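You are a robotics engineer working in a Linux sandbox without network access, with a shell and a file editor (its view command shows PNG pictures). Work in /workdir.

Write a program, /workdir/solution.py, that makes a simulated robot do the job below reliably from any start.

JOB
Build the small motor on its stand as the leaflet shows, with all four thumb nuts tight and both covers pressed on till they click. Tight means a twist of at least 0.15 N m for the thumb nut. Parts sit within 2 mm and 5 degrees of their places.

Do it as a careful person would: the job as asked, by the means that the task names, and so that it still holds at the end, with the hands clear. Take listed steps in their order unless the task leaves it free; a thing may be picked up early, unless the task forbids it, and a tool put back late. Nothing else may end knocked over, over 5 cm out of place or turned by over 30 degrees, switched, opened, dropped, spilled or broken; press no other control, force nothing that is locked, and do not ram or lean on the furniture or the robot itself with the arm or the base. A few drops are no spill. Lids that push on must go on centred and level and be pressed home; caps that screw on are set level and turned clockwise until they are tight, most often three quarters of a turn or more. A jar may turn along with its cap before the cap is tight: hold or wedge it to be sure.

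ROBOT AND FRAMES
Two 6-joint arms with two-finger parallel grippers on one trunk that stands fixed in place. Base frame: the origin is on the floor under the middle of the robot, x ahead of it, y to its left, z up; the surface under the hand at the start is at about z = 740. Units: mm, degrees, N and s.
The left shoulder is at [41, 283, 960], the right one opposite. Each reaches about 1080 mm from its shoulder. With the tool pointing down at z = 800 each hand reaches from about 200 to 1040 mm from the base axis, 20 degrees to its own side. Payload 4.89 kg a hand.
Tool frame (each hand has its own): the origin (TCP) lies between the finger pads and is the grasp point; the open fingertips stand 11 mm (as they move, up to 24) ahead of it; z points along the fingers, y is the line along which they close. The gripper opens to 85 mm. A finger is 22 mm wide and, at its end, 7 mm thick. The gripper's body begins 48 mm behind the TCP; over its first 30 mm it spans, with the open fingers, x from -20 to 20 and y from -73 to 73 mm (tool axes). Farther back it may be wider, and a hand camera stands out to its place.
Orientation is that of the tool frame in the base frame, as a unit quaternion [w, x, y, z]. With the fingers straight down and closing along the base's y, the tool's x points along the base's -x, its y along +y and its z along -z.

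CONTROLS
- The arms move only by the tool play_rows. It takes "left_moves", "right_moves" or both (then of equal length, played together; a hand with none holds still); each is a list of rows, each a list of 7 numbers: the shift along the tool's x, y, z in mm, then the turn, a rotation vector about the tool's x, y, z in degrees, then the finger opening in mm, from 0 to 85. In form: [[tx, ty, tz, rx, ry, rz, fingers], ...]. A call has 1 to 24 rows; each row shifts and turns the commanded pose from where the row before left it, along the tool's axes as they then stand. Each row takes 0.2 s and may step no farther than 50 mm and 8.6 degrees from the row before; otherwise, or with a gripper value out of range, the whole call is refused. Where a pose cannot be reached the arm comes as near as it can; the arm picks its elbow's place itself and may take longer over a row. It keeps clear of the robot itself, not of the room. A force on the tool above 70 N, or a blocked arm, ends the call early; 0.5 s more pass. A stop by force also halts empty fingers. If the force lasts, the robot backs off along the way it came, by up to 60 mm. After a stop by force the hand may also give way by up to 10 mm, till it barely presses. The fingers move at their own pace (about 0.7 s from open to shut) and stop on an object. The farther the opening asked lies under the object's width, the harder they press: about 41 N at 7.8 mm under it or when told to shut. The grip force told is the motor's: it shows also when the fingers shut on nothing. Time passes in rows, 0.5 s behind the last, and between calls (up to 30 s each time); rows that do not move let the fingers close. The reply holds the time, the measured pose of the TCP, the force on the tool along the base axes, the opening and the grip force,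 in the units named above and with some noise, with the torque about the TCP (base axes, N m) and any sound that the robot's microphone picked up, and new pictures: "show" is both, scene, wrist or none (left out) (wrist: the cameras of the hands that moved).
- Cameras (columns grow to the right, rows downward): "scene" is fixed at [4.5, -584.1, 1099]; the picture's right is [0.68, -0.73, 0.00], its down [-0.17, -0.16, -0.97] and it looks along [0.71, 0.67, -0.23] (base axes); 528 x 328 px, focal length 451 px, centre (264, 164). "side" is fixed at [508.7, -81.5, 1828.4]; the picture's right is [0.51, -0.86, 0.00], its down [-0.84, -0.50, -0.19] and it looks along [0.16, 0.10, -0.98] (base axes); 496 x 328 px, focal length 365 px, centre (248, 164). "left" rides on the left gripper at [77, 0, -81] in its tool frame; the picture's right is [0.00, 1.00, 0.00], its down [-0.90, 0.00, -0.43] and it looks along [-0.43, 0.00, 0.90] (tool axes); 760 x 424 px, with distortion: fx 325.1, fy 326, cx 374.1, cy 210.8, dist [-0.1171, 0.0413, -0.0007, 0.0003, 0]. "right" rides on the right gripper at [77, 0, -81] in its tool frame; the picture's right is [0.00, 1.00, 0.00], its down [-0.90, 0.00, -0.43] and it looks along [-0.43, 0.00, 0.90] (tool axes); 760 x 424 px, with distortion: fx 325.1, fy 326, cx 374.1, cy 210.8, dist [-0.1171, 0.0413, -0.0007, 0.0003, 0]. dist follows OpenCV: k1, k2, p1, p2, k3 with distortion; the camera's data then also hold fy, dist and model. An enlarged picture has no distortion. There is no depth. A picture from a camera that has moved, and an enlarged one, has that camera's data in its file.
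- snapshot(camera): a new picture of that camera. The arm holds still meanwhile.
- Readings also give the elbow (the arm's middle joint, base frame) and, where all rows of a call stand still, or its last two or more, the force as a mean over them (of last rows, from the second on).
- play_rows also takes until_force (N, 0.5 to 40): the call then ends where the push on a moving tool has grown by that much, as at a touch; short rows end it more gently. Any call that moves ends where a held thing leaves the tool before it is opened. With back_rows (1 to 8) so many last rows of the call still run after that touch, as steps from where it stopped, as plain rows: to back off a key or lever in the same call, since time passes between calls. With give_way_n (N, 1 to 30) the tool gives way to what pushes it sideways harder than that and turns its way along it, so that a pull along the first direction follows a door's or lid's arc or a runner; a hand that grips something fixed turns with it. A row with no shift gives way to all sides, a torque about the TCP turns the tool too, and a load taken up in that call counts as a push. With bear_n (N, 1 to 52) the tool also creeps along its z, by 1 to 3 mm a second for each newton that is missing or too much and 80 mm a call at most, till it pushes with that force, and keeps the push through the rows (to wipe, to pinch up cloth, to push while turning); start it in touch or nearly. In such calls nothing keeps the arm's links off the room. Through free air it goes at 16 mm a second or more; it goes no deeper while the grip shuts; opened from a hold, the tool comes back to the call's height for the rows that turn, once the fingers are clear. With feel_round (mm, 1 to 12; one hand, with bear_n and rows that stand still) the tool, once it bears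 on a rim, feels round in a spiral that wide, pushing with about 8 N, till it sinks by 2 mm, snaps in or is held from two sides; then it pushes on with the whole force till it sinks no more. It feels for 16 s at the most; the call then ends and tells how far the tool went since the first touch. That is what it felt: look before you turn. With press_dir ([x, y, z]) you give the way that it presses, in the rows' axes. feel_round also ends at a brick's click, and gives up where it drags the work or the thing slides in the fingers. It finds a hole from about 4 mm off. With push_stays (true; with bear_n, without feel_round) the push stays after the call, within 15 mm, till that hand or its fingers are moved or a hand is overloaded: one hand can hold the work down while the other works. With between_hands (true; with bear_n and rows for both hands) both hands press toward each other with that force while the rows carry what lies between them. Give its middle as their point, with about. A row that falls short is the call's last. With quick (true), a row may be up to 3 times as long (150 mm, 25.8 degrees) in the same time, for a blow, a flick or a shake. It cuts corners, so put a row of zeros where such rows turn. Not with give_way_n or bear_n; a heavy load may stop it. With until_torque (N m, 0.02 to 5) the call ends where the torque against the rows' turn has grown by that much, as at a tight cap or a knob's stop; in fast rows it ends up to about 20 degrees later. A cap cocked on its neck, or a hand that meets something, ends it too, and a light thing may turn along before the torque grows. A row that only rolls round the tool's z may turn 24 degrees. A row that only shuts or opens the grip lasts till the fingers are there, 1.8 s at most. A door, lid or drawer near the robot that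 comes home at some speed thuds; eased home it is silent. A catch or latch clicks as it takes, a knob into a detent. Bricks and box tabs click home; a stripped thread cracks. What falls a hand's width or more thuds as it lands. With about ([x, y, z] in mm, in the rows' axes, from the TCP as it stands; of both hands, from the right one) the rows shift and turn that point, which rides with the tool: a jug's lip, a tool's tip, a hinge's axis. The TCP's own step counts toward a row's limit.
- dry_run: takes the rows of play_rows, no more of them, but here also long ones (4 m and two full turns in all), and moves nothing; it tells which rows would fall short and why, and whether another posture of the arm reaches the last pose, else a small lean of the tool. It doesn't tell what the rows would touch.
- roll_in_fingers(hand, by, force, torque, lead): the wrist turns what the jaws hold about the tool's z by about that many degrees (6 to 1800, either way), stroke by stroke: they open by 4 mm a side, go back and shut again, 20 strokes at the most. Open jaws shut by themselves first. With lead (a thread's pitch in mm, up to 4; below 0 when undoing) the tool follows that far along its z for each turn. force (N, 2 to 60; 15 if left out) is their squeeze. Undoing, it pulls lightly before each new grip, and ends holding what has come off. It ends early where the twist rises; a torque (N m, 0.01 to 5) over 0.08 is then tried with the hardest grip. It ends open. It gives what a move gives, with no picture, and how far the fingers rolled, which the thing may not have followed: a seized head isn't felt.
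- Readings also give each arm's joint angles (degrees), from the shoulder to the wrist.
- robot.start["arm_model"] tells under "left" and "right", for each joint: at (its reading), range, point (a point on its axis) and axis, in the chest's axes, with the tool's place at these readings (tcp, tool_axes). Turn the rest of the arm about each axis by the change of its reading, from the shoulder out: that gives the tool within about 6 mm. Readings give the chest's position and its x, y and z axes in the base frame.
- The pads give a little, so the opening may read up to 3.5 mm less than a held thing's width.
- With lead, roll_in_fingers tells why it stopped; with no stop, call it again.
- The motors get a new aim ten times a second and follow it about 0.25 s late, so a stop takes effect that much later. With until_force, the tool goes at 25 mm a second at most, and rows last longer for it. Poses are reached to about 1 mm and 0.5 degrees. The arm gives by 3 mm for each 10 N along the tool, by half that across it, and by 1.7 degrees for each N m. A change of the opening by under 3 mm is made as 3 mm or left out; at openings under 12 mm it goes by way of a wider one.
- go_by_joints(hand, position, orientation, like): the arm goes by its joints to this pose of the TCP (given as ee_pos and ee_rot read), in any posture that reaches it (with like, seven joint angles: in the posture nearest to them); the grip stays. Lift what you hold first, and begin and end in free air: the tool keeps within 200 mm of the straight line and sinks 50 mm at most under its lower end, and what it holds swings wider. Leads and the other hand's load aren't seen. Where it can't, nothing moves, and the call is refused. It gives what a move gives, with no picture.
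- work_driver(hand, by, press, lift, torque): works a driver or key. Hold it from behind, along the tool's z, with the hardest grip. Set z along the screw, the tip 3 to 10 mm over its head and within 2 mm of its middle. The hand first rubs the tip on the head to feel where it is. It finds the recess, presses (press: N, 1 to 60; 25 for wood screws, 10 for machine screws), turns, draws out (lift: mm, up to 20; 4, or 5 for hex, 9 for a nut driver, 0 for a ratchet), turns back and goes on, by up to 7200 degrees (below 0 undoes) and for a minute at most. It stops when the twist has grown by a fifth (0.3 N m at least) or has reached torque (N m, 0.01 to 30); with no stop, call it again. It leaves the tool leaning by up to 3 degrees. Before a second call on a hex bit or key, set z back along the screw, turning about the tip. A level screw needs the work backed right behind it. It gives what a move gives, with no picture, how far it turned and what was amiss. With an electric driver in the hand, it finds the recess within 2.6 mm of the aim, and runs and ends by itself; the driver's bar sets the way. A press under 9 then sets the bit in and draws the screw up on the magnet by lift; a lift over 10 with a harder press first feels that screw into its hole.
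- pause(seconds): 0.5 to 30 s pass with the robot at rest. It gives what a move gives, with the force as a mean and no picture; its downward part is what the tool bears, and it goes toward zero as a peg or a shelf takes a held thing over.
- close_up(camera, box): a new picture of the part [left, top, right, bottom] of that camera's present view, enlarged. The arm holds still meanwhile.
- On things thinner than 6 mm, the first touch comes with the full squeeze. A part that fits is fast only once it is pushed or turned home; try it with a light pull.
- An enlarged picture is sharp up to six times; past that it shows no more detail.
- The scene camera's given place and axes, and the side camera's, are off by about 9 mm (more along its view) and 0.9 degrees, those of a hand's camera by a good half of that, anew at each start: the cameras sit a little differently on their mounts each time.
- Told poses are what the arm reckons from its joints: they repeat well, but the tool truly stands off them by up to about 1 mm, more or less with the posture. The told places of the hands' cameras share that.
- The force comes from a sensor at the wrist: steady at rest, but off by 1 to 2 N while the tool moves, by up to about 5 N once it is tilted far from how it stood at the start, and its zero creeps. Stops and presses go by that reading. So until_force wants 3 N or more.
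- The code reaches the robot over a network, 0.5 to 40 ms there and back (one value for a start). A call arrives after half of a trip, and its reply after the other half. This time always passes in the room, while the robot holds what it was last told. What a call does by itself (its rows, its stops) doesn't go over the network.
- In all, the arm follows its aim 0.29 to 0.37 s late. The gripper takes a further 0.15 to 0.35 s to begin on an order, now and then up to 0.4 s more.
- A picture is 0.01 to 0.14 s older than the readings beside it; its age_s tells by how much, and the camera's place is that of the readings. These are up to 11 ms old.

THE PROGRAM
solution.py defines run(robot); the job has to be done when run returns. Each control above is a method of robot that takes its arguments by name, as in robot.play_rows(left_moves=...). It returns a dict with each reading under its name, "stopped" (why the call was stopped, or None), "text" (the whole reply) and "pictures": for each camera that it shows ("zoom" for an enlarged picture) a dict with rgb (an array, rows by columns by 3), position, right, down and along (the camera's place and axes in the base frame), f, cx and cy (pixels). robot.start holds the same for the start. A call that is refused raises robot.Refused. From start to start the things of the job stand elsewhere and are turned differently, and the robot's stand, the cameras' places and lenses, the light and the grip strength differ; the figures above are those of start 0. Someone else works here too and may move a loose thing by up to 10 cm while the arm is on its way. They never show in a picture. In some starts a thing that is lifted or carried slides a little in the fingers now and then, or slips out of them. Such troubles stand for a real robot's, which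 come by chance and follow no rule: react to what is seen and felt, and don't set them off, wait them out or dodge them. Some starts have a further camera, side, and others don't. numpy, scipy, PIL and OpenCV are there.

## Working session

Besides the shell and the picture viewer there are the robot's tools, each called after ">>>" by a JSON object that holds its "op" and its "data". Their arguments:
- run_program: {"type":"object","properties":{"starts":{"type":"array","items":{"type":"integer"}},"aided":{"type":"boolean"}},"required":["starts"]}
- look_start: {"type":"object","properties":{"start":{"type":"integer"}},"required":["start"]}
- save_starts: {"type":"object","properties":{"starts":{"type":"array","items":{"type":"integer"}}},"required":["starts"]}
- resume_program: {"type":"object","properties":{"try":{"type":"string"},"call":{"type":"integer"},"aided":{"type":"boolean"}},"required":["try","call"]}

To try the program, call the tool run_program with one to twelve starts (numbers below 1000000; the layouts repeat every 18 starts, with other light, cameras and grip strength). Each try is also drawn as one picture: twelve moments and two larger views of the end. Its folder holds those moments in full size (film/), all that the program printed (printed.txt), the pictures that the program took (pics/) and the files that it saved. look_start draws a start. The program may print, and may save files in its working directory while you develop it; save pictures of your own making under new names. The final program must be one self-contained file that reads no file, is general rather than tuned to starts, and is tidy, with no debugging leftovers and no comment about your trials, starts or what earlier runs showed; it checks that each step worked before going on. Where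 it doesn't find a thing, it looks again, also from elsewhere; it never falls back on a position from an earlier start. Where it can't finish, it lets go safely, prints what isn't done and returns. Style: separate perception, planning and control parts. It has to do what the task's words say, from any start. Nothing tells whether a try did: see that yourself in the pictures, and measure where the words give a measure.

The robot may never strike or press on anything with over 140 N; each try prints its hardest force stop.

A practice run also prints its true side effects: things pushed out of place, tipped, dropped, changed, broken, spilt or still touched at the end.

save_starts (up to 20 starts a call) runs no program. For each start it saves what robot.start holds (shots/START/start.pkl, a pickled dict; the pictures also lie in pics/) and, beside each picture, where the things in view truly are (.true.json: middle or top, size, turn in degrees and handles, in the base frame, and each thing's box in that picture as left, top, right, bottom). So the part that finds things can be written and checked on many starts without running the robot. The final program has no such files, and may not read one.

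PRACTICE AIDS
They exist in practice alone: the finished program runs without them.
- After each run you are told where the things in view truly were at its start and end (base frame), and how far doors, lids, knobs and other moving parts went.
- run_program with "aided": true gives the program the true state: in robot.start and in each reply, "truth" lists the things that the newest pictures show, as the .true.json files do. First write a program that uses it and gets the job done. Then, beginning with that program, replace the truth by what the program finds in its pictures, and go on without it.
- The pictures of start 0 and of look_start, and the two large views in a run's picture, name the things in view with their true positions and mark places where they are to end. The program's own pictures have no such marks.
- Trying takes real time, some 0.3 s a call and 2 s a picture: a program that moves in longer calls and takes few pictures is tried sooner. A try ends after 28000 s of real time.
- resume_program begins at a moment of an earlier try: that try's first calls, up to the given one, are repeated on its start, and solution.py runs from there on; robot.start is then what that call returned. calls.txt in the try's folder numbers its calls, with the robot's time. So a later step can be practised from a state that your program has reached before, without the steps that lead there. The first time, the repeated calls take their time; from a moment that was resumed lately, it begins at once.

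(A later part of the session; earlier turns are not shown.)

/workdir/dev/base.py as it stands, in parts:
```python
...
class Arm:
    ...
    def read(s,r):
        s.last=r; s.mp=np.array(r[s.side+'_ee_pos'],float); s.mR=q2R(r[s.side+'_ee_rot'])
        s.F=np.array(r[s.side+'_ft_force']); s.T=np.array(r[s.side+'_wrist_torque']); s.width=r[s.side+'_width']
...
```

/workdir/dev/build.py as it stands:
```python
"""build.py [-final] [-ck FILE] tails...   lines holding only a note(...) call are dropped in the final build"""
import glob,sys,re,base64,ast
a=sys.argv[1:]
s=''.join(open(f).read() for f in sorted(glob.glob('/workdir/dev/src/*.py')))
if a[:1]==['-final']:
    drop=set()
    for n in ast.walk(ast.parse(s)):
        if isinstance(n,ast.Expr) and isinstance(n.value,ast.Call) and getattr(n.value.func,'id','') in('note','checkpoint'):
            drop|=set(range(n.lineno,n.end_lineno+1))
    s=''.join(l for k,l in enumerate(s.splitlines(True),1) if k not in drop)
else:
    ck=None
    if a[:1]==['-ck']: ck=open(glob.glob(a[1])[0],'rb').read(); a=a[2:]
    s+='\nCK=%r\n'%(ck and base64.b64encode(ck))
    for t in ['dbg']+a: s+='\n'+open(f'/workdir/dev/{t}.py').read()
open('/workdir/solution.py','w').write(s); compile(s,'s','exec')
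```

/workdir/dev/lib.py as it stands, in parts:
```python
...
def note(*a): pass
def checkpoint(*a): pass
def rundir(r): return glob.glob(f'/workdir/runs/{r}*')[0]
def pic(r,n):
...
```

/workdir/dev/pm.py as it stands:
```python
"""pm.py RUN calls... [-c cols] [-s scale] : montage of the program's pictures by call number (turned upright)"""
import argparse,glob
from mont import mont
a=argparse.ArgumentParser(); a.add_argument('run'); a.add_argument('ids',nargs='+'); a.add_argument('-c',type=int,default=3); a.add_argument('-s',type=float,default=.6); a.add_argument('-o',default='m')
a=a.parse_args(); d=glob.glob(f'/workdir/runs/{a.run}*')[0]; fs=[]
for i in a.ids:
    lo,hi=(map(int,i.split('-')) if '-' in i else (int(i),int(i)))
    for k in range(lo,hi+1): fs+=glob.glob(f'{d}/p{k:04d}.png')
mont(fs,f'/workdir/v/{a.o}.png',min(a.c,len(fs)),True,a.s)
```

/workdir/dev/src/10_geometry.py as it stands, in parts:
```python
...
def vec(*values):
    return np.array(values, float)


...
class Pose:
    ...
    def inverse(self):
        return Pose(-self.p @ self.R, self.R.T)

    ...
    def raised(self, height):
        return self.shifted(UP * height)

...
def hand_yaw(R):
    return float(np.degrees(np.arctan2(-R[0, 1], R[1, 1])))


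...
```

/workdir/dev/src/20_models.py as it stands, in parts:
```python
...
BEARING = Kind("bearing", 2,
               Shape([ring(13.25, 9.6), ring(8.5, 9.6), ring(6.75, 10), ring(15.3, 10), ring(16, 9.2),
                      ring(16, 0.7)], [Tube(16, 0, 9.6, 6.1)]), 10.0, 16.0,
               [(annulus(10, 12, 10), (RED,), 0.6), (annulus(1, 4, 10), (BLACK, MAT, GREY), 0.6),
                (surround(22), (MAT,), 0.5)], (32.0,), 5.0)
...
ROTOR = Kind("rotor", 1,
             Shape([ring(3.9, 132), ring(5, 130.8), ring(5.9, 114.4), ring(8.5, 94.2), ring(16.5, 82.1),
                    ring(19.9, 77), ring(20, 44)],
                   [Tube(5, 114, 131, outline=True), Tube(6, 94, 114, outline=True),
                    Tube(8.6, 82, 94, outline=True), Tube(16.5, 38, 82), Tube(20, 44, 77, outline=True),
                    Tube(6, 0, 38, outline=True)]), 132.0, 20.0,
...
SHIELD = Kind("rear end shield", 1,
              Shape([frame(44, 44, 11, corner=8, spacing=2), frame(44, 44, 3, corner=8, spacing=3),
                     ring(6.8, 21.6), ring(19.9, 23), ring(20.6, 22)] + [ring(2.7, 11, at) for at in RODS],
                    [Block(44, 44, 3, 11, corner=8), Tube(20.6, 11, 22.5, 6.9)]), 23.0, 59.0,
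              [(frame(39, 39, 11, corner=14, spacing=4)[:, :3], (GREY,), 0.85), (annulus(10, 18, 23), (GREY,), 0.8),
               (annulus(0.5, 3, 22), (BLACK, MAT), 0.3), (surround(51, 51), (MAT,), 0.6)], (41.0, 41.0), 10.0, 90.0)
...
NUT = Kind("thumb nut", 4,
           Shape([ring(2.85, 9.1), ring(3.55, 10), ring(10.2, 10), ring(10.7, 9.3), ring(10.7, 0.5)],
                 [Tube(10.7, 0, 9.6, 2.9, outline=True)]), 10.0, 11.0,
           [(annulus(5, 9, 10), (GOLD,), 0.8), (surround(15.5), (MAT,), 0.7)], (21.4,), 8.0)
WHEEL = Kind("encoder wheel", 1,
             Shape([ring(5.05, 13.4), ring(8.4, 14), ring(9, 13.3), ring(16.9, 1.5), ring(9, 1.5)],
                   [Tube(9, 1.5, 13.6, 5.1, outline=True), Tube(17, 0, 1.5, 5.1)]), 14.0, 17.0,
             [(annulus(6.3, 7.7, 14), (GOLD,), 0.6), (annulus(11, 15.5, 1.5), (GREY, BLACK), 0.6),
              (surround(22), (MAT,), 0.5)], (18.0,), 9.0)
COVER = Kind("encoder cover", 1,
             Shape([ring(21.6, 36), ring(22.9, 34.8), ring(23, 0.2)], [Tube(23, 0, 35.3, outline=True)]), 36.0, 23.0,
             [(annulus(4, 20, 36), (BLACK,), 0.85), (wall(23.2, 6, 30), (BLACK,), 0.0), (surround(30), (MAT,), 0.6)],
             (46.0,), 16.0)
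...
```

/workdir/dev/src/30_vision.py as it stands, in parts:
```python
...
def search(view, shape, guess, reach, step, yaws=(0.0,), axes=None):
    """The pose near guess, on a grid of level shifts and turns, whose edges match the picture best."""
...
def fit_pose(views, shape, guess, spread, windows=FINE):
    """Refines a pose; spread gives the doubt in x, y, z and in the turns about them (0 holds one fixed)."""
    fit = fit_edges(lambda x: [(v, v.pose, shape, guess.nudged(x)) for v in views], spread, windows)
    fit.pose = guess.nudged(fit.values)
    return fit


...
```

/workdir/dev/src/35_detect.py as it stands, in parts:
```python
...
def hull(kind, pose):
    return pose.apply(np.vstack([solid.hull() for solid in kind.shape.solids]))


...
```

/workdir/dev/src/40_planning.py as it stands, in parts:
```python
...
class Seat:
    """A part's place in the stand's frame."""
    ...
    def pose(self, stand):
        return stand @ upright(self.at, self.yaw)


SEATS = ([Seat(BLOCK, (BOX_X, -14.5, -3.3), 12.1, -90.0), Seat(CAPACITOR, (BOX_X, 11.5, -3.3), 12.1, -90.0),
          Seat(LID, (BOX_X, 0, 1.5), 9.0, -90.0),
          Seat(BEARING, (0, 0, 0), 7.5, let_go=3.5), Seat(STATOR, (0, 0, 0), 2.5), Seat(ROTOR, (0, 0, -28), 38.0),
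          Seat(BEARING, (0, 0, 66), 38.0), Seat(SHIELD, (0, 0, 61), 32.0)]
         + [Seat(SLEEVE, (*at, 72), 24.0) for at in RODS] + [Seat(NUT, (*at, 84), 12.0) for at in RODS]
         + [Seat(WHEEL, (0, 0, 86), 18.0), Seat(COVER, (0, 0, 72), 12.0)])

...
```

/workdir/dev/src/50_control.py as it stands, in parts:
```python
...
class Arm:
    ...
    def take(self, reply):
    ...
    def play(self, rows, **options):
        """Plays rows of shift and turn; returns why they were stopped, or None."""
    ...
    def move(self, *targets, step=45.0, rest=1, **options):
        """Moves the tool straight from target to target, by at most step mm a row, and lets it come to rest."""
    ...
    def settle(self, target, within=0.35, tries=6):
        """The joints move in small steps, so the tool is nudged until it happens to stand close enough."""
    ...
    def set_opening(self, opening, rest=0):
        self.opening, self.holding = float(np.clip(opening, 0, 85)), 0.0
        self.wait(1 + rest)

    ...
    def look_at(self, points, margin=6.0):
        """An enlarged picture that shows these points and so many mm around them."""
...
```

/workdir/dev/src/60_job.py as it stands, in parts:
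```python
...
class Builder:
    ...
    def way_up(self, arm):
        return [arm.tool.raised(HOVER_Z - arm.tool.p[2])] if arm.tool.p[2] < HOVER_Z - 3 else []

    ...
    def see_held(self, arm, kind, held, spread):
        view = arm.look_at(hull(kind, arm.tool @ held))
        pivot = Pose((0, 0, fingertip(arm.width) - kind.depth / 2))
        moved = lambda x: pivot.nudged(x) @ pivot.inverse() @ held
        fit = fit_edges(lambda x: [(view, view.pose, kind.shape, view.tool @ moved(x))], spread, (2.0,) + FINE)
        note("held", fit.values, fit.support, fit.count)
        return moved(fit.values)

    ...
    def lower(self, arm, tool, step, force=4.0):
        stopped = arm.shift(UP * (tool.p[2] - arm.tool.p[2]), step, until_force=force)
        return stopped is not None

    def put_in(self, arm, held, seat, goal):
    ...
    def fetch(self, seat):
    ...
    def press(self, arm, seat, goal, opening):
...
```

```bash
cd /workdir && for s in 1; do tail -n +8 runs/016_start$s/log.txt | cut -c1-240; done; for s in 5 3 13; do echo "== $s"; tail -n +8 runs/016_start$s/log.txt | cut -c1-240 | grep -v '^  ' | head -40; done
```

```text
[29] CHECKPOINT start real 104.63 cpu 17.59
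[29] plan terminal block left lean 0.00 width 18.00 <[586.08 112.01 778.19] r[ 0.    0.   15.44]> <[677.31  84.22 819.37] r[ 0.    0.   89.98]> 23.04
[31] on bench <[585.69 111.83 740.07] r[ 0.    0.   15.19]> 0.79 261
[33] down None [-0.13  0.44 -0.47] [-0.2 -0.4  0.1]
[34] shut 17.90 39.20 [-0.1 -0.3  0.1] [ 0.07  0.54 -0.57]
[35] held [ 0.04 -0.11  0.06  0.    0.   -0.96] 0.61 188
[37] held [ 0.11  0.09 -0.05  0.15  0.13  0.14] 0.69 199
[38] stand here [-0.47 -0.45 -0.36  0.    0.    0.02] 0.64 547
[38] CHECKPOINT over terminal block real 160.48 cpu 20.01
[39] above [ 0.07 -0.27 14.93] [-0.4  0.2  0. ]
[40] lower 9.10 False [ 0.67 -0.27  9.23] [ 0.6 -0.1  0.3]
[41] lower 3 False [ 0.17 -0.17  2.13] [ 0.2 -0.1  0.2]
[42] lower -1.00 False [ 0.37 -0.07  0.43] [-0.2 -0.4  2.5]
[43] lower -1.00 False [ 0.37 -0.07  0.43] [-0.7 -0.1  5.1]
[44] lower -1.00 True [ 0.47 -0.17  0.43] [0.1 0.5 1.9]
[45] held [ 0.15  0.06 -0.02  0.3   2.11  0.14] 0.50 206
[48] CHECKPOINT done terminal block real 194.16 cpu 20.15
[48] plan capacitor left lean 0.00 width 18.00 <[612.18   2.63 779.39] r[ 0.    0.   73.86]> <[677.32 110.22 820.57] r[ 0.    0.   89.98]> 20.04
[50] on bench <[611.7    0.93 740.07] r[ 0.    0.   74.21]> 0.77 195
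[52] down None [-0.75 -0.24 -0.43] [0.2 0.4 0.2]
[53] shut 17.90 39.10 [0.5 0.  0.1] [-0.75 -0.34 -0.43]
[54] held [ 0.32  0.17 -0.29  0.    0.   -0.87] 0.65 125
[56] held [ 0.22  0.03  0.    0.12 -0.1  -0.19] 0.73 124
[57] stand here [-0.24 -0.09 -0.26  0.    0.   -0.01] 0.68 610
[57] CHECKPOINT over capacitor real 226.94 cpu 22.03
[60] above [ 0.13  0.07 14.15] [-0.1  0.1  0.2]
[61] lower 9.10 False [ 0.33 -0.33  8.95] [0.7 0.7 0. ]
[62] lower 3 False [ 0.23 -0.23  2.75] [-0.2  0.1  0.3]
[63] lower -1.00 True [-0.07 -0.23  0.85] [ 0.  -0.1  0.7]
[64] held [ 0.65 -0.02  0.08  0.2   1.55 -0.36] 0.57 121
[67] CHECKPOINT done capacitor real 255.79 cpu 22.16
[67] plan terminal box lid left lean 0.00 width 59.20 <[616.58 384.46 769.21] r[  0.    -0.   -35.48]> <[677.31  98.72 815.18] r[ 0.    0.   -0.02]> 10.15
[69] on bench <[616.03 385.62 740.07] r[ 0.    0.   54.31]> 0.94 313
[71] down None [-0.41 -0.06 -0.25] [0.  0.7 0.5]
[72] shut 59.50 38.10 [0.1 0.4 0.2] [-0.41 -0.06 -0.15]
[73] held [ 0.21 -0.13 -0.53  0.    0.    0.01] 0.79 214
[75] held [ 0.06 -0.02  0.    0.06  0.51  0.11] 0.81 216
[76] stand here [0. 0. 0. 0. 0. 0.] 0.00 0
[76] CHECKPOINT over terminal box lid real 296.98 cpu 22.98
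[78] above [ 0.04  0.03 11.07] [ 0.5  0.7 -0.2]
[79] lower 6.00 False [-0.06  0.13  7.97] [-0.7  0.9  3.2]
[80] lower 6.00 False [-0.36  0.03  5.97] [-2.3 -1.3  4.4]
[81] lower 3 False [-0.76 -0.07  2.77] [-2.2  0.2  4.5]
[82] lower -1.00 True [-0.46 -0.57  2.37] [-1.  -1.2  3.4]
[83] held [-0.11  0.    0.25  0.06  0.33  0.08] 0.80 215
[86] CHECKPOINT done terminal box lid real 335.73 cpu 23.13
[88] shield [-0.03 -0.13  2.83 -0.55 -1.83 -0.05] 0.63 747
[90] touch True [0.87 0.13 3.53]
[90] press 10 on lid 0.59 [0.87 0.13 3.53] [-0.13  0.16  0.36] [-0.4  0.3  1.3] [0.   0.   0.02] 85.20 ()
[91] press 18 on lid 0.02 [1.47 0.13 1.73] [ 0.05 -1.15  0.51] [1.9 1.3 5.9] [ 0.11 -0.29  0.05] 86.10 ()
[92] press 25 on lid 7.56 [ 2.97  0.13 -0.37] [-0.06 -2.04  0.27] [ 3.9  0.9 16.5] [ 0.09 -0.08 -0.01] 86.80 ()
[93] press 31 on lid 18.30 [ 2.77 -0.17 -1.27] [ 0.03 -2.77  0.35] [-1.3  0.4 31. ] [0.13 0.31 0.02] 86.80 (: snap)
[97] shield [-0.38  0.28 -0.32  0.01 -0.06 -0.09] 0.85 747
[97] END real 380.61 cpu 23.75
== 5
[29] CHECKPOINT start real 101.24 cpu 19.02
[29] plan terminal block left lean 0.00 width 18.00 <[630.52  53.4  778.19] r[ 0.    0.   20.28]> <[727.35  86.68 818.69] r[ 0.    0.   89.96]> 22.74
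[31] on bench <[628.6   52.64 739.39] r[ 0.    0.   20.41]> 0.72 221
[33] down None [ 0.02 -0.05 -0.1 ] [ 0.3 -0.2  0.1]
[34] shut 17.90 39.20 [ 0.3 -0.7  0.2] [ 0.02  0.05 -0.1 ]
[35] held [ 0.14  0.05 -0.06  0.    0.    0.66] 0.69 170
[37] held [ 0.11 -0.04 -0.1   0.05  0.19 -0.22] 0.71 170
[38] stand here [-0.06 -0.24 -0.46  0.    0.    0.  ] 0.72 545
[38] CHECKPOINT over terminal block real 157.39 cpu 21.35
[45] above [ 0.31  0.07 14.2 ] [ 0.1 -0.8 -0.5]
[46] lower 9.10 False [0.61 0.07 9.3 ] [ 0.2 -0.7  0. ]
[47] lower 3 False [0.41 0.07 3.3 ] [ 0.5 -0.7  0.2]
[48] lower -1.00 True [0.41 0.17 0.8 ] [ 0.4 -0.4  0. ]
[49] held [-0.29 -0.1   0.24  0.17  1.46 -0.07] 0.55 173
[52] CHECKPOINT done terminal block real 191.44 cpu 21.49
[52] Traceback (most recent call last):
ValueError: min() iterable argument is empty

[52] END real 192.73 cpu 22.76
== 3
[29] CHECKPOINT start real 116.44 cpu 16.75
[29] plan bearing left lean 4.00 width 32.00 <[568.45  67.31 769.24] r[ 0. -4.  0.]> <[751.26  50.22 816.75] r[-0.   -4.   -0.01]> 21.01
[31] on bench <[568.16  67.18 739.61] r[0. 0. 0.]> 0.70 343
[33] down None [ 0.5  -0.53 -0.29] [ 0.1 -0.2  0.1]
[34] shut 32.00 28.40 [0.1 0.  0.3] [ 0.4  -0.43  0.01]
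[35] held [ 0.28 -0.04  0.18  0.    0.    0.  ] 0.89 343
[37] held [ 0.08 -0.    0.03 -0.02 -0.01  0.  ] 0.88 340
[38] stand here [-0.14 -0.3   0.06  0.    0.    0.08] 0.76 429
[38] CHECKPOINT over bearing real 175.43 cpu 19.60
[39] above [0.11 0.15 9.95] [ 0.1 -0.2  0.1]
[40] lower 4.50 True [0.11 0.05 5.05] [-0.4  0.4 -0.2]
[41] held [-0.06  0.    0.04  0.04 -0.16  0.  ] 0.90 341
[45] top touch True [ 0.23 -0.49  0.45] [-0.2 -0.1  1. ]
[46] top pressed 15 [ 0.13 -0.49  0.35] [-3.5  1.9 16. ] ()
[47] top pressed 40 [ 0.33 -0.49  0.15] [-11.8   3.3  39.1] ()
[49] CHECKPOINT done bearing real 230.21 cpu 19.76
[49] plan stator left lean 0.00 width 82.50 <[715.31 444.83 792.04] r[0. 0. 0.]> <[751.58  50.22 836.04] r[ 0.    0.   -0.01]> 6.90
[51] on bench <[714.9  445.06 739.61] r[0. 0. 0.]> 0.70 327
[53] on bench <[713.7  444.15 739.61] r[0. 0. 0.]> 0.38 309
[55] parts ((terminal block [596. 383.] 0.76) (stator [715. 445.] 0.64)) missing (thumb nut)
[55] TROUBLE it isn't where it was
[55] plan stator left lean 0.00 width 82.50 <[714.76 444.68 792.04] r[0. 0. 0.]> <[751.58  50.22 836.04] r[ 0.    0.   -0.01]> 6.89
[57] on bench <[714.66 444.71 739.61] r[0. 0. 0.]> 0.70 327
[59] on bench <[713.88 445.04 739.61] r[0. 0. 0.]> 0.39 308
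[61] parts ((terminal block [597. 383.] 0.76) (stator [715. 445.] 0.60)) missing (thumb nut)
[61] TROUBLE it isn't where it was
[61] plan stator left lean 0.00 width 82.50 <[714.81 444.88 792.04] r[0. 0. 0.]> <[751.58  50.22 836.04] r[ 0.    0.   -0.01]> 6.89
[63] on bench <[714.67 444.68 739.61] r[0. 0. 0.]> 0.71 327
[65] on bench <[713.92 444.35 739.61] r[0. 0. 0.]> 0.43 306
[67] parts ((terminal block [597. 383.] 0.77) (stator [715. 445.] 0.59)) missing (thumb nut)
[67] TROUBLE it isn't where it was
[67] plan stator left lean 0.00 width 82.50 <[714.93 444.83 792.04] r[0. 0. 0.]> <[751.58  50.22 836.04] r[ 0.    0.   -0.01]> 6.90
[69] on bench <[714.47 444.78 739.61] r[0. 0. 0.]> 0.58 327
[71] on bench <[714.02 444.82 739.61] r[0. 0. 0.]> 0.25 316
[73] parts ((terminal block [597. 383.] 0.72) (stator [715. 445.] 0.63)) missing (thumb nut)
[73] TROUBLE it isn't where it was
[73] Traceback (most recent call last):
TypeError: cannot unpack non-iterable NoneType object

[73] END real 311.34 cpu 28.95
== 13
[29] CHECKPOINT start real 109.75 cpu 18.98
[29] plan bearing left lean 4.00 width 32.00 <[897.97 147.44 769.24] r[ -0.52  -3.98 -14.99]> <[750.78  99.24 816.78] r[-0.   -4.   -0.09]> 21.85
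[31] on bench <[898.81 149.03 739.64] r[  0.   0. -15.]> 0.85 343
[33] down None [0.59 0.36 0.16] [-0.8 -0.3  0.3]
[34] shut 31.20 30.80 [-1.1 -0.2  0.2] [0.59 0.26 0.06]
[35] held [0.02 0.04 0.03 0.   0.   0.  ] 0.94 316
[37] held [ 0.01 -0.01 -0.03 -0.08  0.06  0.  ] 0.94 316
[38] stand here [-0.01 -0.14 -0.34  0.    0.    0.02] 0.84 479
[38] CHECKPOINT over bearing real 170.25 cpu 21.86
[45] above [0.76 0.16 9.55] [-0.1 -0.1 -1. ]
[46] lower 4.50 True [0.26 0.16 5.85] [-1.1 -0.8 -0.9]
[47] held [ 0.01 -0.01 -0.02 -0.04 -0.05  0.  ] 0.91 316
[51] top touch True [-0.14 -0.02  0.86] [0.4 0.  0.7]
[52] top pressed 15 [ 0.36 -0.32  0.86] [-4.1  1.8 16.1] ()
[53] top pressed 40 [ 0.56 -0.42  0.66] [-13.    3.2  37.6] ()
[55] CHECKPOINT done bearing real 233.95 cpu 22.03
[55] plan stator left lean 0.00 width 82.50 <[662.43 455.92 792.04] r[0. 0. 0.]> <[751.09  99.24 836.07] r[ 0.    0.   -0.09]> 6.85
[57] on bench <[662.67 455.54 739.64] r[0. 0. 0.]> 0.78 327
[59] on bench <[662.23 455.61 739.64] r[0. 0. 0.]> 0.34 282
[61] parts ((stator [662. 456.] 0.76) (terminal block [632. 336.] 0.86)) missing (thumb nut)
[61] TROUBLE it isn't where it was
[61] plan stator left lean 0.00 width 82.50 <[662.43 455.92 792.04] r[0. 0. 0.]> <[751.09  99.24 836.07] r[ 0.    0.   -0.09]> 6.85
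[63] on bench <[662.57 455.78 739.64] r[0. 0. 0.]> 0.78 327
[65] on bench <[662.33 455.63 739.64] r[0. 0. 0.]> 0.37 286
[67] parts ((stator [662. 456.] 0.76) (terminal block [631. 336.] 0.90)) missing (thumb nut)
[67] TROUBLE it isn't where it was
[67] plan stator left lean 0.00 width 82.50 <[662.43 455.92 792.04] r[0. 0. 0.]> <[751.09  99.24 836.07] r[ 0.    0.   -0.09]> 6.85
[69] on bench <[662.42 455.71 739.64] r[0. 0. 0.]> 0.78 327
[71] on bench <[662.61 450.67 739.64] r[0. 0. 0.]> 0.04 281
[73] parts ((terminal block [632. 336.] 0.89) (stator [661. 540.] 0.72)) missing (thumb nut)
[73] TROUBLE it isn't where it was
[73] plan stator left lean 0.00 width 82.50 <[661.37 539.65 792.04] r[0. 0. 0.]> <[751.09  99.24 836.07] r[ 0.    0.   -0.09]> 6.85
[75] on bench <[661.02 539.58 739.64] r[0. 0. 0.]> 0.80 327
[77] on bench <[660.56 539.61 739.64] r[0. 0. 0.]> 0.44 287
[79] parts () missing (stator thumb nut)
[79] TROUBLE it isn't where it was
[79] Traceback (most recent call last):
TypeError: cannot unpack non-iterable NoneType object

[79] END real 310.92 cpu 30.26
```

```bash
cd /workdir && python3 dev/pm.py 016_start10 51 55 79 98 120 144 233 241 242 -c 3 -s 0.6; python3 dev/pm.py 016_start1/ 86 88 94 97 -c 2 -s 0.8 -o m2; ls runs/016_start10/film | head -20
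```

```text
00_0s.png
01_21s.png
02_55s.png
03_71s.png
04_89s.png
05_109s.png
06_138s.png
07_164s.png
08_195s.png
09_241s.png
10_299s.png
11_340s.pngTraceback (most recent call last):
  File "/workdir/dev/pm.py", line 9, in <module>
    mont(fs,f'/workdir/v/{a.o}.png',min(a.c,len(fs)),True,a.s)
    ~~~~^^^^^^^^^^^^^^^^^^^^^^^^^^^^^^^^^^^^^^^^^^^^^^^^^^^^^^
  File "/workdir/dev/mont.py", line 10, in mont
    h=max(i.shape[0] for i in ims); w=max(i.shape[1] for i in ims)
ValueError: max() iterable argument is empty
```

View /workdir/v/m.png

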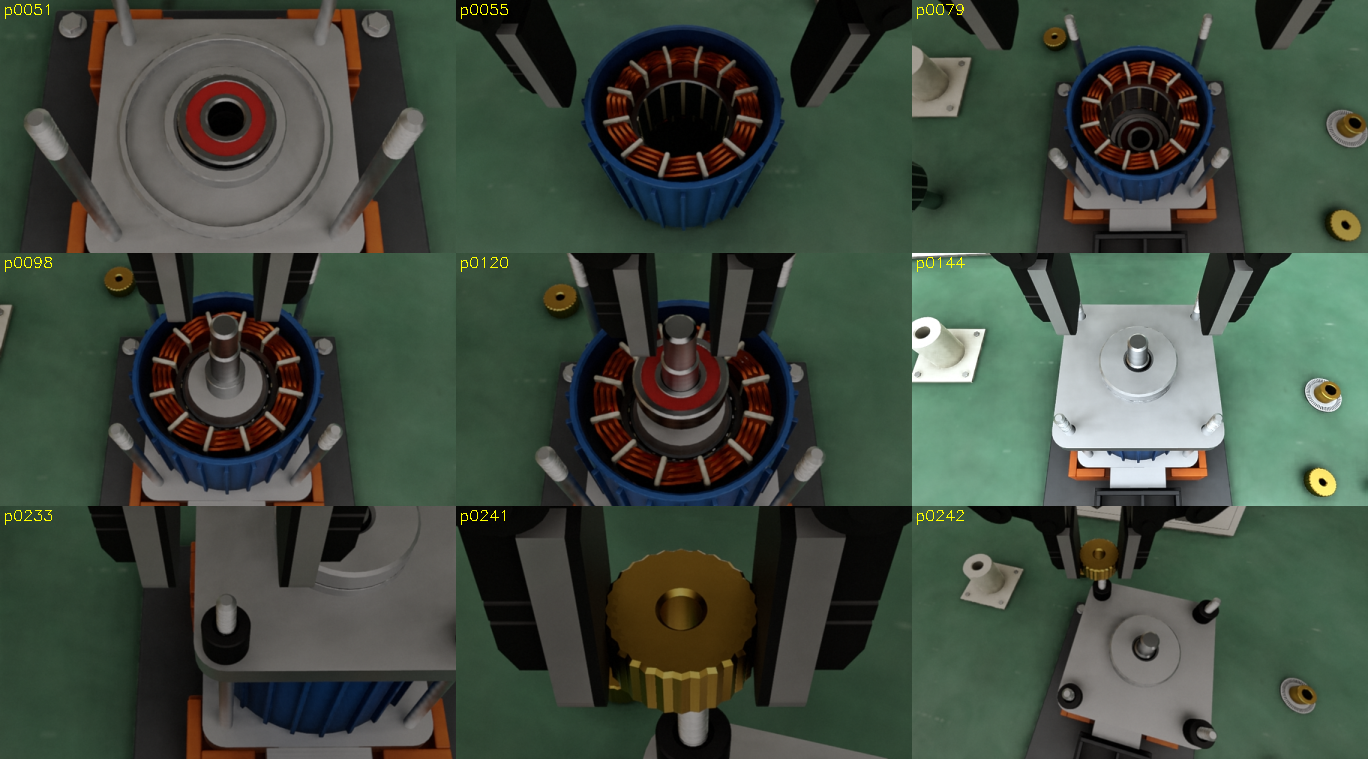

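View /workdir/runs/016_start10/film.png

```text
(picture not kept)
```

```bash
cd /workdir
grep -h '^\[29\] missing' runs/016_start*/log.txt | cut -c1-700; python3 dev/pm.py 016_start1 86 88 94 97 -c 2 -s 0.8 -o m2; ls -d runs/016*; sed -n '/^\[24[0-2]\]/,$p' runs/016_start10/replies.txt | cut -c1-250 | head -40
```

```text
[29] missing () <[819.77 288.84 740.  ] r[ 0.    0.   -0.06]> parts ((terminal box lid [617. 384.] 0.87) (terminal block [586. 112.] 0.91) (bearing [724. 294.] 0.51) (stator [901. 453.] 0.68) (thumb nut [890. 223.] 0.71) (rotor [772. 475.] 0.66) (thumb nut [729. 219.] 0.75) (bearing [731. -44.] 0.89) (thumb nut [788. -85.] 0.93) (spacer sleeve [887. -39.] 0.81) (capacitor [612.   3.] 0.91) (thumb nut [668. -58.] 0.85) (spacer sleeve [ 606. -103.] 0.75) (encoder wheel [ 636. -261.] 0.89) (spacer sleeve [ 630. -206.] 0.75) (spacer sleeve [ 557. -211.] 0.65) (rear end shield [ 809. -190.] 0.90) (encoder cover [ 885. -319.] 0.60))
[29] missing (thumb nut) <[769.62 238.85 740.  ] r[ 0.    0.   -0.08]> parts ((terminal box lid [496. 335.] 1.00) (capacitor [647. 351.] 0.71) (terminal block [494. 131.] 0.89) (spacer sleeve [598. 176.] 0.77) (bearing [537.  86.] 0.81) (bearing [760. 306.] 0.55) (stator [784. 462.] 0.77) (thumb nut [818. 129.] 0.80) (terminal box lid [914. 330.] 0.54) (rotor [667. 209.] 0.54) (encoder wheel [ 727. -128.] 0.93) (spacer sleeve [ 643. -152.] 0.77) (spacer sleeve [ 560. -139.] 0.77) (thumb nut [580. -95.] 0.80) (thumb nut [ 655. -240.] 0.79) (spacer sleeve [ 526. -341.] 0.79) (encoder cover [ 696. -400.] 0.62) (rear end shield [ 871. -288.] 0.84))
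[29] missing (thumb nut) <[821.18 289.56 740.  ] r[ 0.    0.   -0.08]> parts ((stator [662. 456.] 0.76) (bearing [631. 281.] 0.84) (terminal block [632. 336.] 0.90) (thumb nut [600. 230.] 0.85) (terminal box lid [888. 362.] 0.86) (bearing [898. 147.] 0.64) (rotor [736. 252.] 0.65) (rear end shield [814. -80.] 0.82) (thumb nut [ 914. -200.] 0.79) (spacer sleeve [ 777. -158.] 0.58) (spacer sleeve [893. -95.] 0.80) (thumb nut [923.  24.] 0.83) (spacer sleeve [557.  -6.] 0.77) (encoder cover [ 601. -129.] 0.61) (capacitor [575. -48.] 0.93) (encoder wheel [ 542. -203.] 0.86) (spacer sleeve [ 591. -208.] 0.64))
[29] missing (thumb nut) <[821.96 240.12 740.  ] r[ 0.    0.   -0.06]> parts ((terminal block [597. 383.] 0.85) (terminal box lid [616. 323.] 0.75) (stator [715. 445.] 0.60) (thumb nut [717. 199.] 0.67) (spacer sleeve [682. 157.] 0.67) (bearing [852. 176.] 0.69) (encoder wheel [778. -78.] 0.92) (rear end shield [ 810. -203.] 0.85) (capacitor [583. -94.] 0.94) (bearing [569.  67.] 0.71) (rotor [631. 157.] 0.66) (spacer sleeve [599. -39.] 0.82) (spacer sleeve [ 733. -115.] 0.83) (spacer sleeve [ 578. -220.] 0.67) (thumb nut [ 736. -295.] 0.81) (thumb nut [ 736. -379.] 0.77) (encoder cover [ 580. -302.] 0.47))
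[29] missing (encoder cover) <[869.37 291.48 740.  ] r[ 0.    0.   -0.02]> parts ((terminal box lid [769. 209.] 0.82) (capacitor [744. 270.] 0.96) (bearing [626. 222.] 0.91) (spacer sleeve [833. 189.] 0.89) (rotor [687. 282.] 0.73) (bearing [778. 327.] 0.64) (stator [852. 476.] 0.72) (rear end shield [ 884. -152.] 0.78) (spacer sleeve [938.  34.] 0.82) (spacer sleeve [834. -14.] 0.82) (terminal block [631.  53.] 0.85) (spacer sleeve [ 692. -197.] 0.72) (thumb nut [704. -44.] 0.81) (thumb nut [ 722. -111.] 0.81) (thumb nut [648. -85.] 0.84) (encoder wheel [ 620. -292.] 0.92) (thumb nut [ 721. -274.] 0.82))
runs/016_start1
runs/016_start10
runs/016_start13
runs/016_start3
runs/016_start5
[240] play_rows real=11.8 left_moves=16x[-173.31  161.7  -151.57    0.03    0.09  -14.95]0.0
    t: 339.6
    left_ee_pos: [733.0, 85.8, 916.1]
    left_ee_rot: [0.0, -0.128, 0.992, 0.003]
    left_ft_force: [-0.5, 0.3, 0.2]
    left_wrist_torque: [-0.03, -0.09, -0.03]
    left_width: 21.6
    left_grasp_force: 40.5
    right_ee_pos: [561.3, -639.9, 1000.2]
    right_ee_rot: [0.003, -0.001, 1.0, -0.003]
    right_ft_force: [0.1, -0.8, 0.0]
    right_wrist_torque: [0.08, 0.0, 0.0]
    right_width: 20.0
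    right_grasp_force: 0.1
    left joints allow a turn about the tool's z of: [200.0, -140.0]
[241] close_up real=1.5 camera=left box=[294, 219, 456, 309]
    4.60 times; it has an f, cx and cy of its own
[242] close_up real=2.1 camera=left box=[27, 0, 620, 330]
    1.18 times; it has an f, cx and cy of its own
```

```bash
cd /workdir && sed -i "s#d=glob.glob(f'/workdir/runs/{a.run}\*')\[0\]#d=sorted(glob.glob(f'/workdir/runs/{a.run}*'))[0]#" dev/pm.py && sed -i "s#return glob.glob(f'/workdir/runs/{r}\*')\[0\]#return sorted(glob.glob(f'/workdir/runs/{r}*'))[0]#" dev/lib.py && cat > dev/x3.py <<'E'
def txt(arm): return ' | '.join(l for l in arm.reply['text'].splitlines() if not l.startswith(('left_','right_','chest','t:')))
def main(b):
    arm,held,seat,goal=b.state
    tool=goal@held.inverse()
    arm.move(tool.raised(14.5),step=6,rest=0); arm.settle(tool.raised(14.5))
    note('above',arm.tool.p-tool.p,arm.force,arm.torque)
    t=b.lower(arm,tool.raised(-1),1.2)
    note('touch',t,arm.tool.p-tool.p,arm.force,arm.torque)
    arm.look_at(hull(NUT,arm.tool@held),10)
    for k in range(3):
        st=arm.play([vec(0,0,0,0,0,12)]*4,bear_n=4,until_torque=0.1)
        note('turn',st,arm.tool.p-tool.p,hand_yaw(arm.tool.R),arm.force,arm.torque,txt(arm))
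        if st: break
    arm.look_at(hull(NUT,arm.tool@held),10)
    arm.holding=0
    for k,(by,lead) in enumerate([(360,0.8),(720,0.8),(1800,0.8),(1800,0.8),(1800,0.8)]):
        r=arm.take(b.robot.roll_in_fingers(hand=arm.side,by=by,force=15,torque=0.25,lead=lead))
        note('roll',r['t'],r['stopped'],arm.tool.p-tool.p,hand_yaw(arm.tool.R),arm.width,arm.force,arm.torque,txt(arm))
        v=arm.look_at(hull(NUT,goal.raised(5)),14)
        fit=fit_pose([v],NUT.shape,search(v,NUT.shape,goal.raised(6),8,.5,axes=np.array([[0,0,1.],[0,.01,0]]))[0],(.2,.2,3,0,0,0))
        note('nut at',fit.pose.p-goal.p,fit.support)
        if fit.pose.p[2]-goal.p[2]<0.6 and k>0: break
    arm.opening=arm.width
    arm.move(*b.way_up(arm),step=30)
    b.bench.fitted.append(seat)
    checkpoint(b,'nut done')
    SEATS[-2].at=(0,0,84.5); SEATS[-2].entry=18
    for seat in SEATS[-2:]:
        arm,goal,held=b.fetch(seat)
        b.state=(arm,held,seat,goal)
        checkpoint(b,'over '+seat.kind.name)
        if seat.kind is COVER:
            seat.entry=32
        tool=b.put_in(arm,held,seat,goal)
        b.see_held(arm,seat.kind,held,(1,.3,1,.5,1.5,0))
        arm.set_opening(arm.width+8)
        if seat.kind is COVER: 
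            v=arm.look_at(hull(seat.kind,goal),25)
            b.press(arm,seat,goal.raised(max(arm.tool.p[2]-tool.p[2],0)),0)
        arm.move(*b.way_up(arm),step=30)
        b.bench.fitted.append(seat)
        arm.look_at(hull(seat.kind,goal),25)
        checkpoint(b,'done '+seat.kind.name)
E
python3 - <<'E'
import re
p='/workdir/dev/src/40_planning.py'; s=open(p).read()
s=s.replace('Seat(ROTOR, (0, 0, -28), 38.0)','Seat(ROTOR, (0, 0, -30), 40.0)').replace('Seat(BEARING, (0, 0, 66), 38.0), Seat(SHIELD, (0, 0, 61), 32.0)','Seat(BEARING, (0, 0, 64.3), 38.0), Seat(SHIELD, (0, 0, 60.6), 32.5)').replace('Seat(WHEEL, (0, 0, 86), 18.0), Seat(COVER, (0, 0, 72), 12.0)','Seat(WHEEL, (0, 0, 84.5), 18.0), Seat(COVER, (0, 0, 72), 32.0)')
open(p,'w').write(s)
E
python3 dev/build.py -ck 'runs/016_start10/ck_0242.pkl' x3; python3 dev/pm.py 016_start1 86 88 94 97 -c 2 -s 0.8 -o m2
```

```text
(no output)
```

View /workdir/v/m2.png

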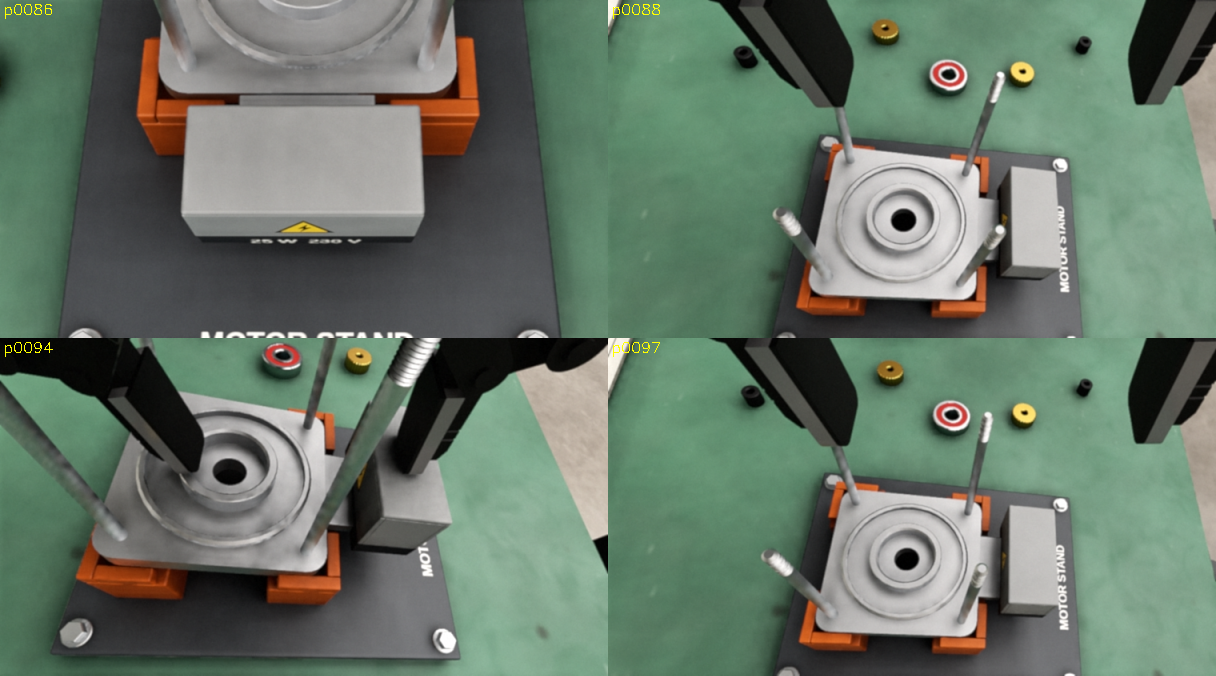

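>>> {"op": "resume_program", "data": {"try": "016_start10", "call": 242}}

```text
start 10: the program ran to its end; ended at 561 s after 62 calls; force stops 0; side effects: wm cover is still touched; picture: runs/017_start10/film.png
truly, at the start (base frame, mm): ball bearing middle [762.0, 310.0, 745.0], turned -147.0 degrees; finned stator middle [785.0, 464.0, 772.0], turned 0.0 degrees; motor rotor middle [668.0, 211.0, 806.0], turned -114.0 degrees; ball bearing middle [538.0, 87.0, 745.0], turned 91.0 degrees; rear end shield middle [870.0, -288.0, 751.0], turned -106.0 degrees; spacer sleeve middle [599.0, 178.0, 746.0], turned 72.0 degrees; spacer sleeve middle [525.0, -341.0, 746.0], turned -48.0 degrees; spacer sleeve middle [559.0, -139.0, 746.0], turned -82.0 degrees; spacer sleeve middle [643.0, -151.0, 746.0], turned -43.0 degrees; encoder wheel middle [727.0, -128.0, 747.0], turned -109.0 degrees; run capacitor middle [647.0, 354.0, 753.0], turned -33.0 degrees; terminal block middle [495.0, 132.0, 752.0], turned 43.0 degrees; thumb nut middle [580.0, -94.0, 745.0], turned 51.0 degrees; thumb nut middle [819.0, 131.0, 745.0], turned -119.0 degrees; thumb nut middle [655.0, -240.0, 745.0], turned 28.0 degrees; thumb nut middle [648.0, -101.0, 745.0], turned -140.0 degrees
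truly, at the end (base frame, mm): ball bearing middle [700.0, 50.0, 854.0], turned -70.0 degrees; finned stator middle [700.0, 49.0, 816.0], turned 0.0 degrees; motor rotor middle [700.0, 50.0, 820.0], turned -114.0 degrees; ball bearing middle [700.0, 50.0, 789.0], turned 90.0 degrees; rear end shield middle [701.0, 50.0, 856.0], turned -90.0 degrees; spacer sleeve middle [735.0, 84.0, 862.0], turned 72.0 degrees; spacer sleeve middle [735.0, 15.0, 862.0], turned -47.0 degrees; spacer sleeve middle [665.0, 85.0, 862.0], turned -129.0 degrees; spacer sleeve middle [665.0, 15.0, 862.0], turned -44.0 degrees; encoder wheel middle [700.0, 50.0, 876.0], turned -110.0 degrees; run capacitor middle [647.0, 354.0, 753.0], turned -33.0 degrees; terminal block middle [495.0, 132.0, 752.0], turned 43.0 degrees; thumb nut middle [735.0, 84.0, 873.0], turned 68.0 degrees; thumb nut middle [819.0, 131.0, 745.0], turned -119.0 degrees; thumb nut middle [655.0, -240.0, 745.0], turned 28.0 degrees; thumb nut middle [648.0, -101.0, 745.0], turned -140.0 degrees
```

```bash
cd /workdir; cut -c1-520 runs/017_start10/log.txt; ls runs/017_start10/*.png | tr '\n' ' ' | sed 's#runs/017_start10/##g'
```

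```text
[247] above [-0.15  0.1  14.5 ] [-0.2 -0.5  0.1] [ 0.06 -0.02  0.01]
[248] touch True [0.35 0.3  3.8 ] [-0.8  0.2  0.9] [-0.01 -0.12  0.01]
[250] turn None [0.11 0.86 4.65] -33.72 [0.8 2.7 4.9] [-0.03  0.    0.02] left joints allow a turn about the tool's z of: [150.0, -190.0]
[251] turn None [0.81 1.16 4.45] -81.72 [2.  4.4 4.9] [-0.01 -0.06  0.02] left joints allow a turn about the tool's z of: [110.0, -240.0]
[252] turn None [1.11 0.96 4.35] -129.95 [5.  2.3 2. ] [ 0.04 -0.01  0.02] left joints allow a turn about the tool's z of: [60.0, -280.0]
[254] roll 379.00 None [-0.27  0.08  3.29] -129.69 32.30 [-0.5  0.5  0.5] [-0.07 -0.09 -0.01] fingers rolled: 360.0 | strokes: 3
[255] nut at [-0.24  0.33  3.18] 0.90
[256] roll 431.00 None [1.05 0.04 2.96] -129.84 32.30 [-0.1  0.3  0.1] [-0.04 -0.01 -0.01] fingers rolled: 720.0 | strokes: 5
[257] nut at [ 0.19 -0.1   1.44] 0.92
[258] roll 493.10 None [0.17 0.72 2.68] -169.67 32.30 [-1.1  0.3  0.3] [-0.05 -0.15 -0.02] fingers rolled: 940.0 | strokes: 6
[259] nut at [ 0.06  0.47 -1.02] 0.81
[260] CHECKPOINT nut done real 1863.00 cpu 1.87
[260] plan encoder wheel right lean 0.00 width 18.00 <[ 727.22 -127.93  769.39] r[0. 0. 0.]> <[700.12  49.21 897.11] r[ 0.    0.   -0.05]> 10.41
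[263] on bench <[ 726.97 -128.05  740.42] r[0. 0. 0.]> 0.86 262
[265] down None [-0.31 -0.67 -0.06] [ 0.2 -1.2  0.3]
[266] shut 18.00 41.00 [ 0.3 -0.9  0.2] [-0.31 -0.57 -0.06]
[267] held [ 0.08  0.09 -0.01  0.    0.    0.  ] 0.70 180
[269] held [-0.11 -0.    0.06  0.02 -0.1   0.  ] 0.76 180
[270] stand here [ 0.05  0.19 -0.29  0.    0.    0.02] 0.80 150
[270] CHECKPOINT over encoder wheel real 1898.90 cpu 3.59
[273] above [-0.16  0.14 20.63] [ 0.2 -1.1 -0.2]
[274] lower 15 False [ 0.14  0.24 14.43] [ 1.7 -0.6 -0.1]
[275] lower 3 False [0.24 0.24 2.83] [ 0.8 -1.  -0.1]
[276] lower -8 True [0.64 0.24 0.23] [ 0.5 -1.   0.7]
[277] held [-0.23 -0.03  0.39  0.05 -0.47  0.  ] 0.70 186
[280] CHECKPOINT done encoder wheel real 1947.32 cpu 3.74
[280] plan encoder cover right lean 0.00 width 46.00 <[ 695.72 -400.33  781.77] r[0. 0. 0.]> <[700.12  49.21 896.99] r[ 0.    0.   -0.05]> 7.19
[282] on bench <[ 694.78 -400.52  740.42] r[0. 0. 0.]> 0.51 312
[284] down None [ 0.09 -0.1  -0.11] [ 0.6 -1.1  0.3]
[285] shut 46.90 40.50 [ 0.5 -1.3  0.4] [ 0.09 -0.2  -0.01]
[286] held [ 0.03  0.04 -0.34  0.    0.    0.  ] 0.63 208
[288] held [ 0.17  0.04 -0.33 -0.01  0.05  0.  ] 0.58 207
[289] stand here [ 0.05  0.28 -0.28  0.    0.    0.01] 0.77 136
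[289] CHECKPOINT over encoder cover real 1982.21 cpu 4.75
[290] above [-0.15 -0.22 34.62] [ 0.3 -1.   0.1]
[291] lower 29 False [-0.15 -0.42 29.52] [ 0.1 -1.4  0.1]
[292] lower 3 True [-0.25 -0.02 10.72] [ 0.  -0.8 -0.2]
[293] felt [-0.95 -1.52  2.32] [ 0.4 -0.5  1. ] stopped in row 3 (right hand): it sank and bears again, or is held from two sides; the commanded pose is now the measured one 0.0, 1.0]]
stopped in row 3 (right hand): it sank and bears again, or is held from two sides; the commanded pose is now the measured one
[294] lower -8 True [-0.95 -1.42  2.32] [ 0.3 -0.8  0.9]
[295] held [ 0.43 -0.   -0.93  0.05 -0.17  0.  ] 0.67 208
[300] top touch True [ 0.06  0.07 -0.64] [ 0.6 -0.9  1.4]
[301] top pressed 15 [ 0.36  0.07 -1.14] [-1.2 -2.  13.3] ()
[302] top pressed 40 [-0.34 -0.03 -2.44] [-5.5 -5.  37.8] (: snap)
[304] CHECKPOINT done encoder cover real 2173.34 cpu 5.01
[304] END real 2173.34 cpu 5.01
film.png p0249.png p0253.png p0255.png p0257.png p0259.png p0263.png p0267.png p0269.png p0270.png p0277.png p0280.png p0282.png p0286.png p0288.png p0289.png p0295.png p0297.png p0304.png 
```

```bash
cd /workdir && python3 dev/pm.py 017 249 255 259 280 282 288 295 297 304 -c 3 -s 0.6; sed -n '/^\[258\]/,/^\[260\]/p' runs/017_start10/replies.txt | cut -c1-400
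```

```text
[258] roll_in_fingers real=344.8 hand=left by=1800 force=15 torque=0.25 lead=0.8
    t: 493.1
    left_ee_pos: [734.2, 85.3, 895.4]
    left_ee_rot: [0.007, 0.996, 0.09, 0.001]
    left_ft_force: [-1.1, 0.3, 0.3]
    left_mean force: [-1.07, 0.04, 0.12]
    left_wrist_torque: [-0.05, -0.15, -0.02]
    left_width: 32.3
    left_grasp_force: 0.2
    right_ee_pos: [561.4, -640.1, 1000.2]
    right_ee_rot: [0.003, 0.0, 1.0, -0.002]
    right_ft_force: [0.2, -1.0, -0.3]
    right_mean force: [0.19, -0.86, -0.23]
    right_wrist_torque: [0.15, 0.02, 0.0]
    right_width: 20.0
    right_grasp_force: 0.1
    fingers rolled: 940.0
    strokes: 6
[259] close_up real=1.9 camera=left box=[256, 199, 496, 332]
    3.07 times; it has an f, cx and cy of its own
[260] play_rows real=2.3 left_moves=3x[  0.02   0.46 -32.4   -0.     0.     0.  ]32.3
```

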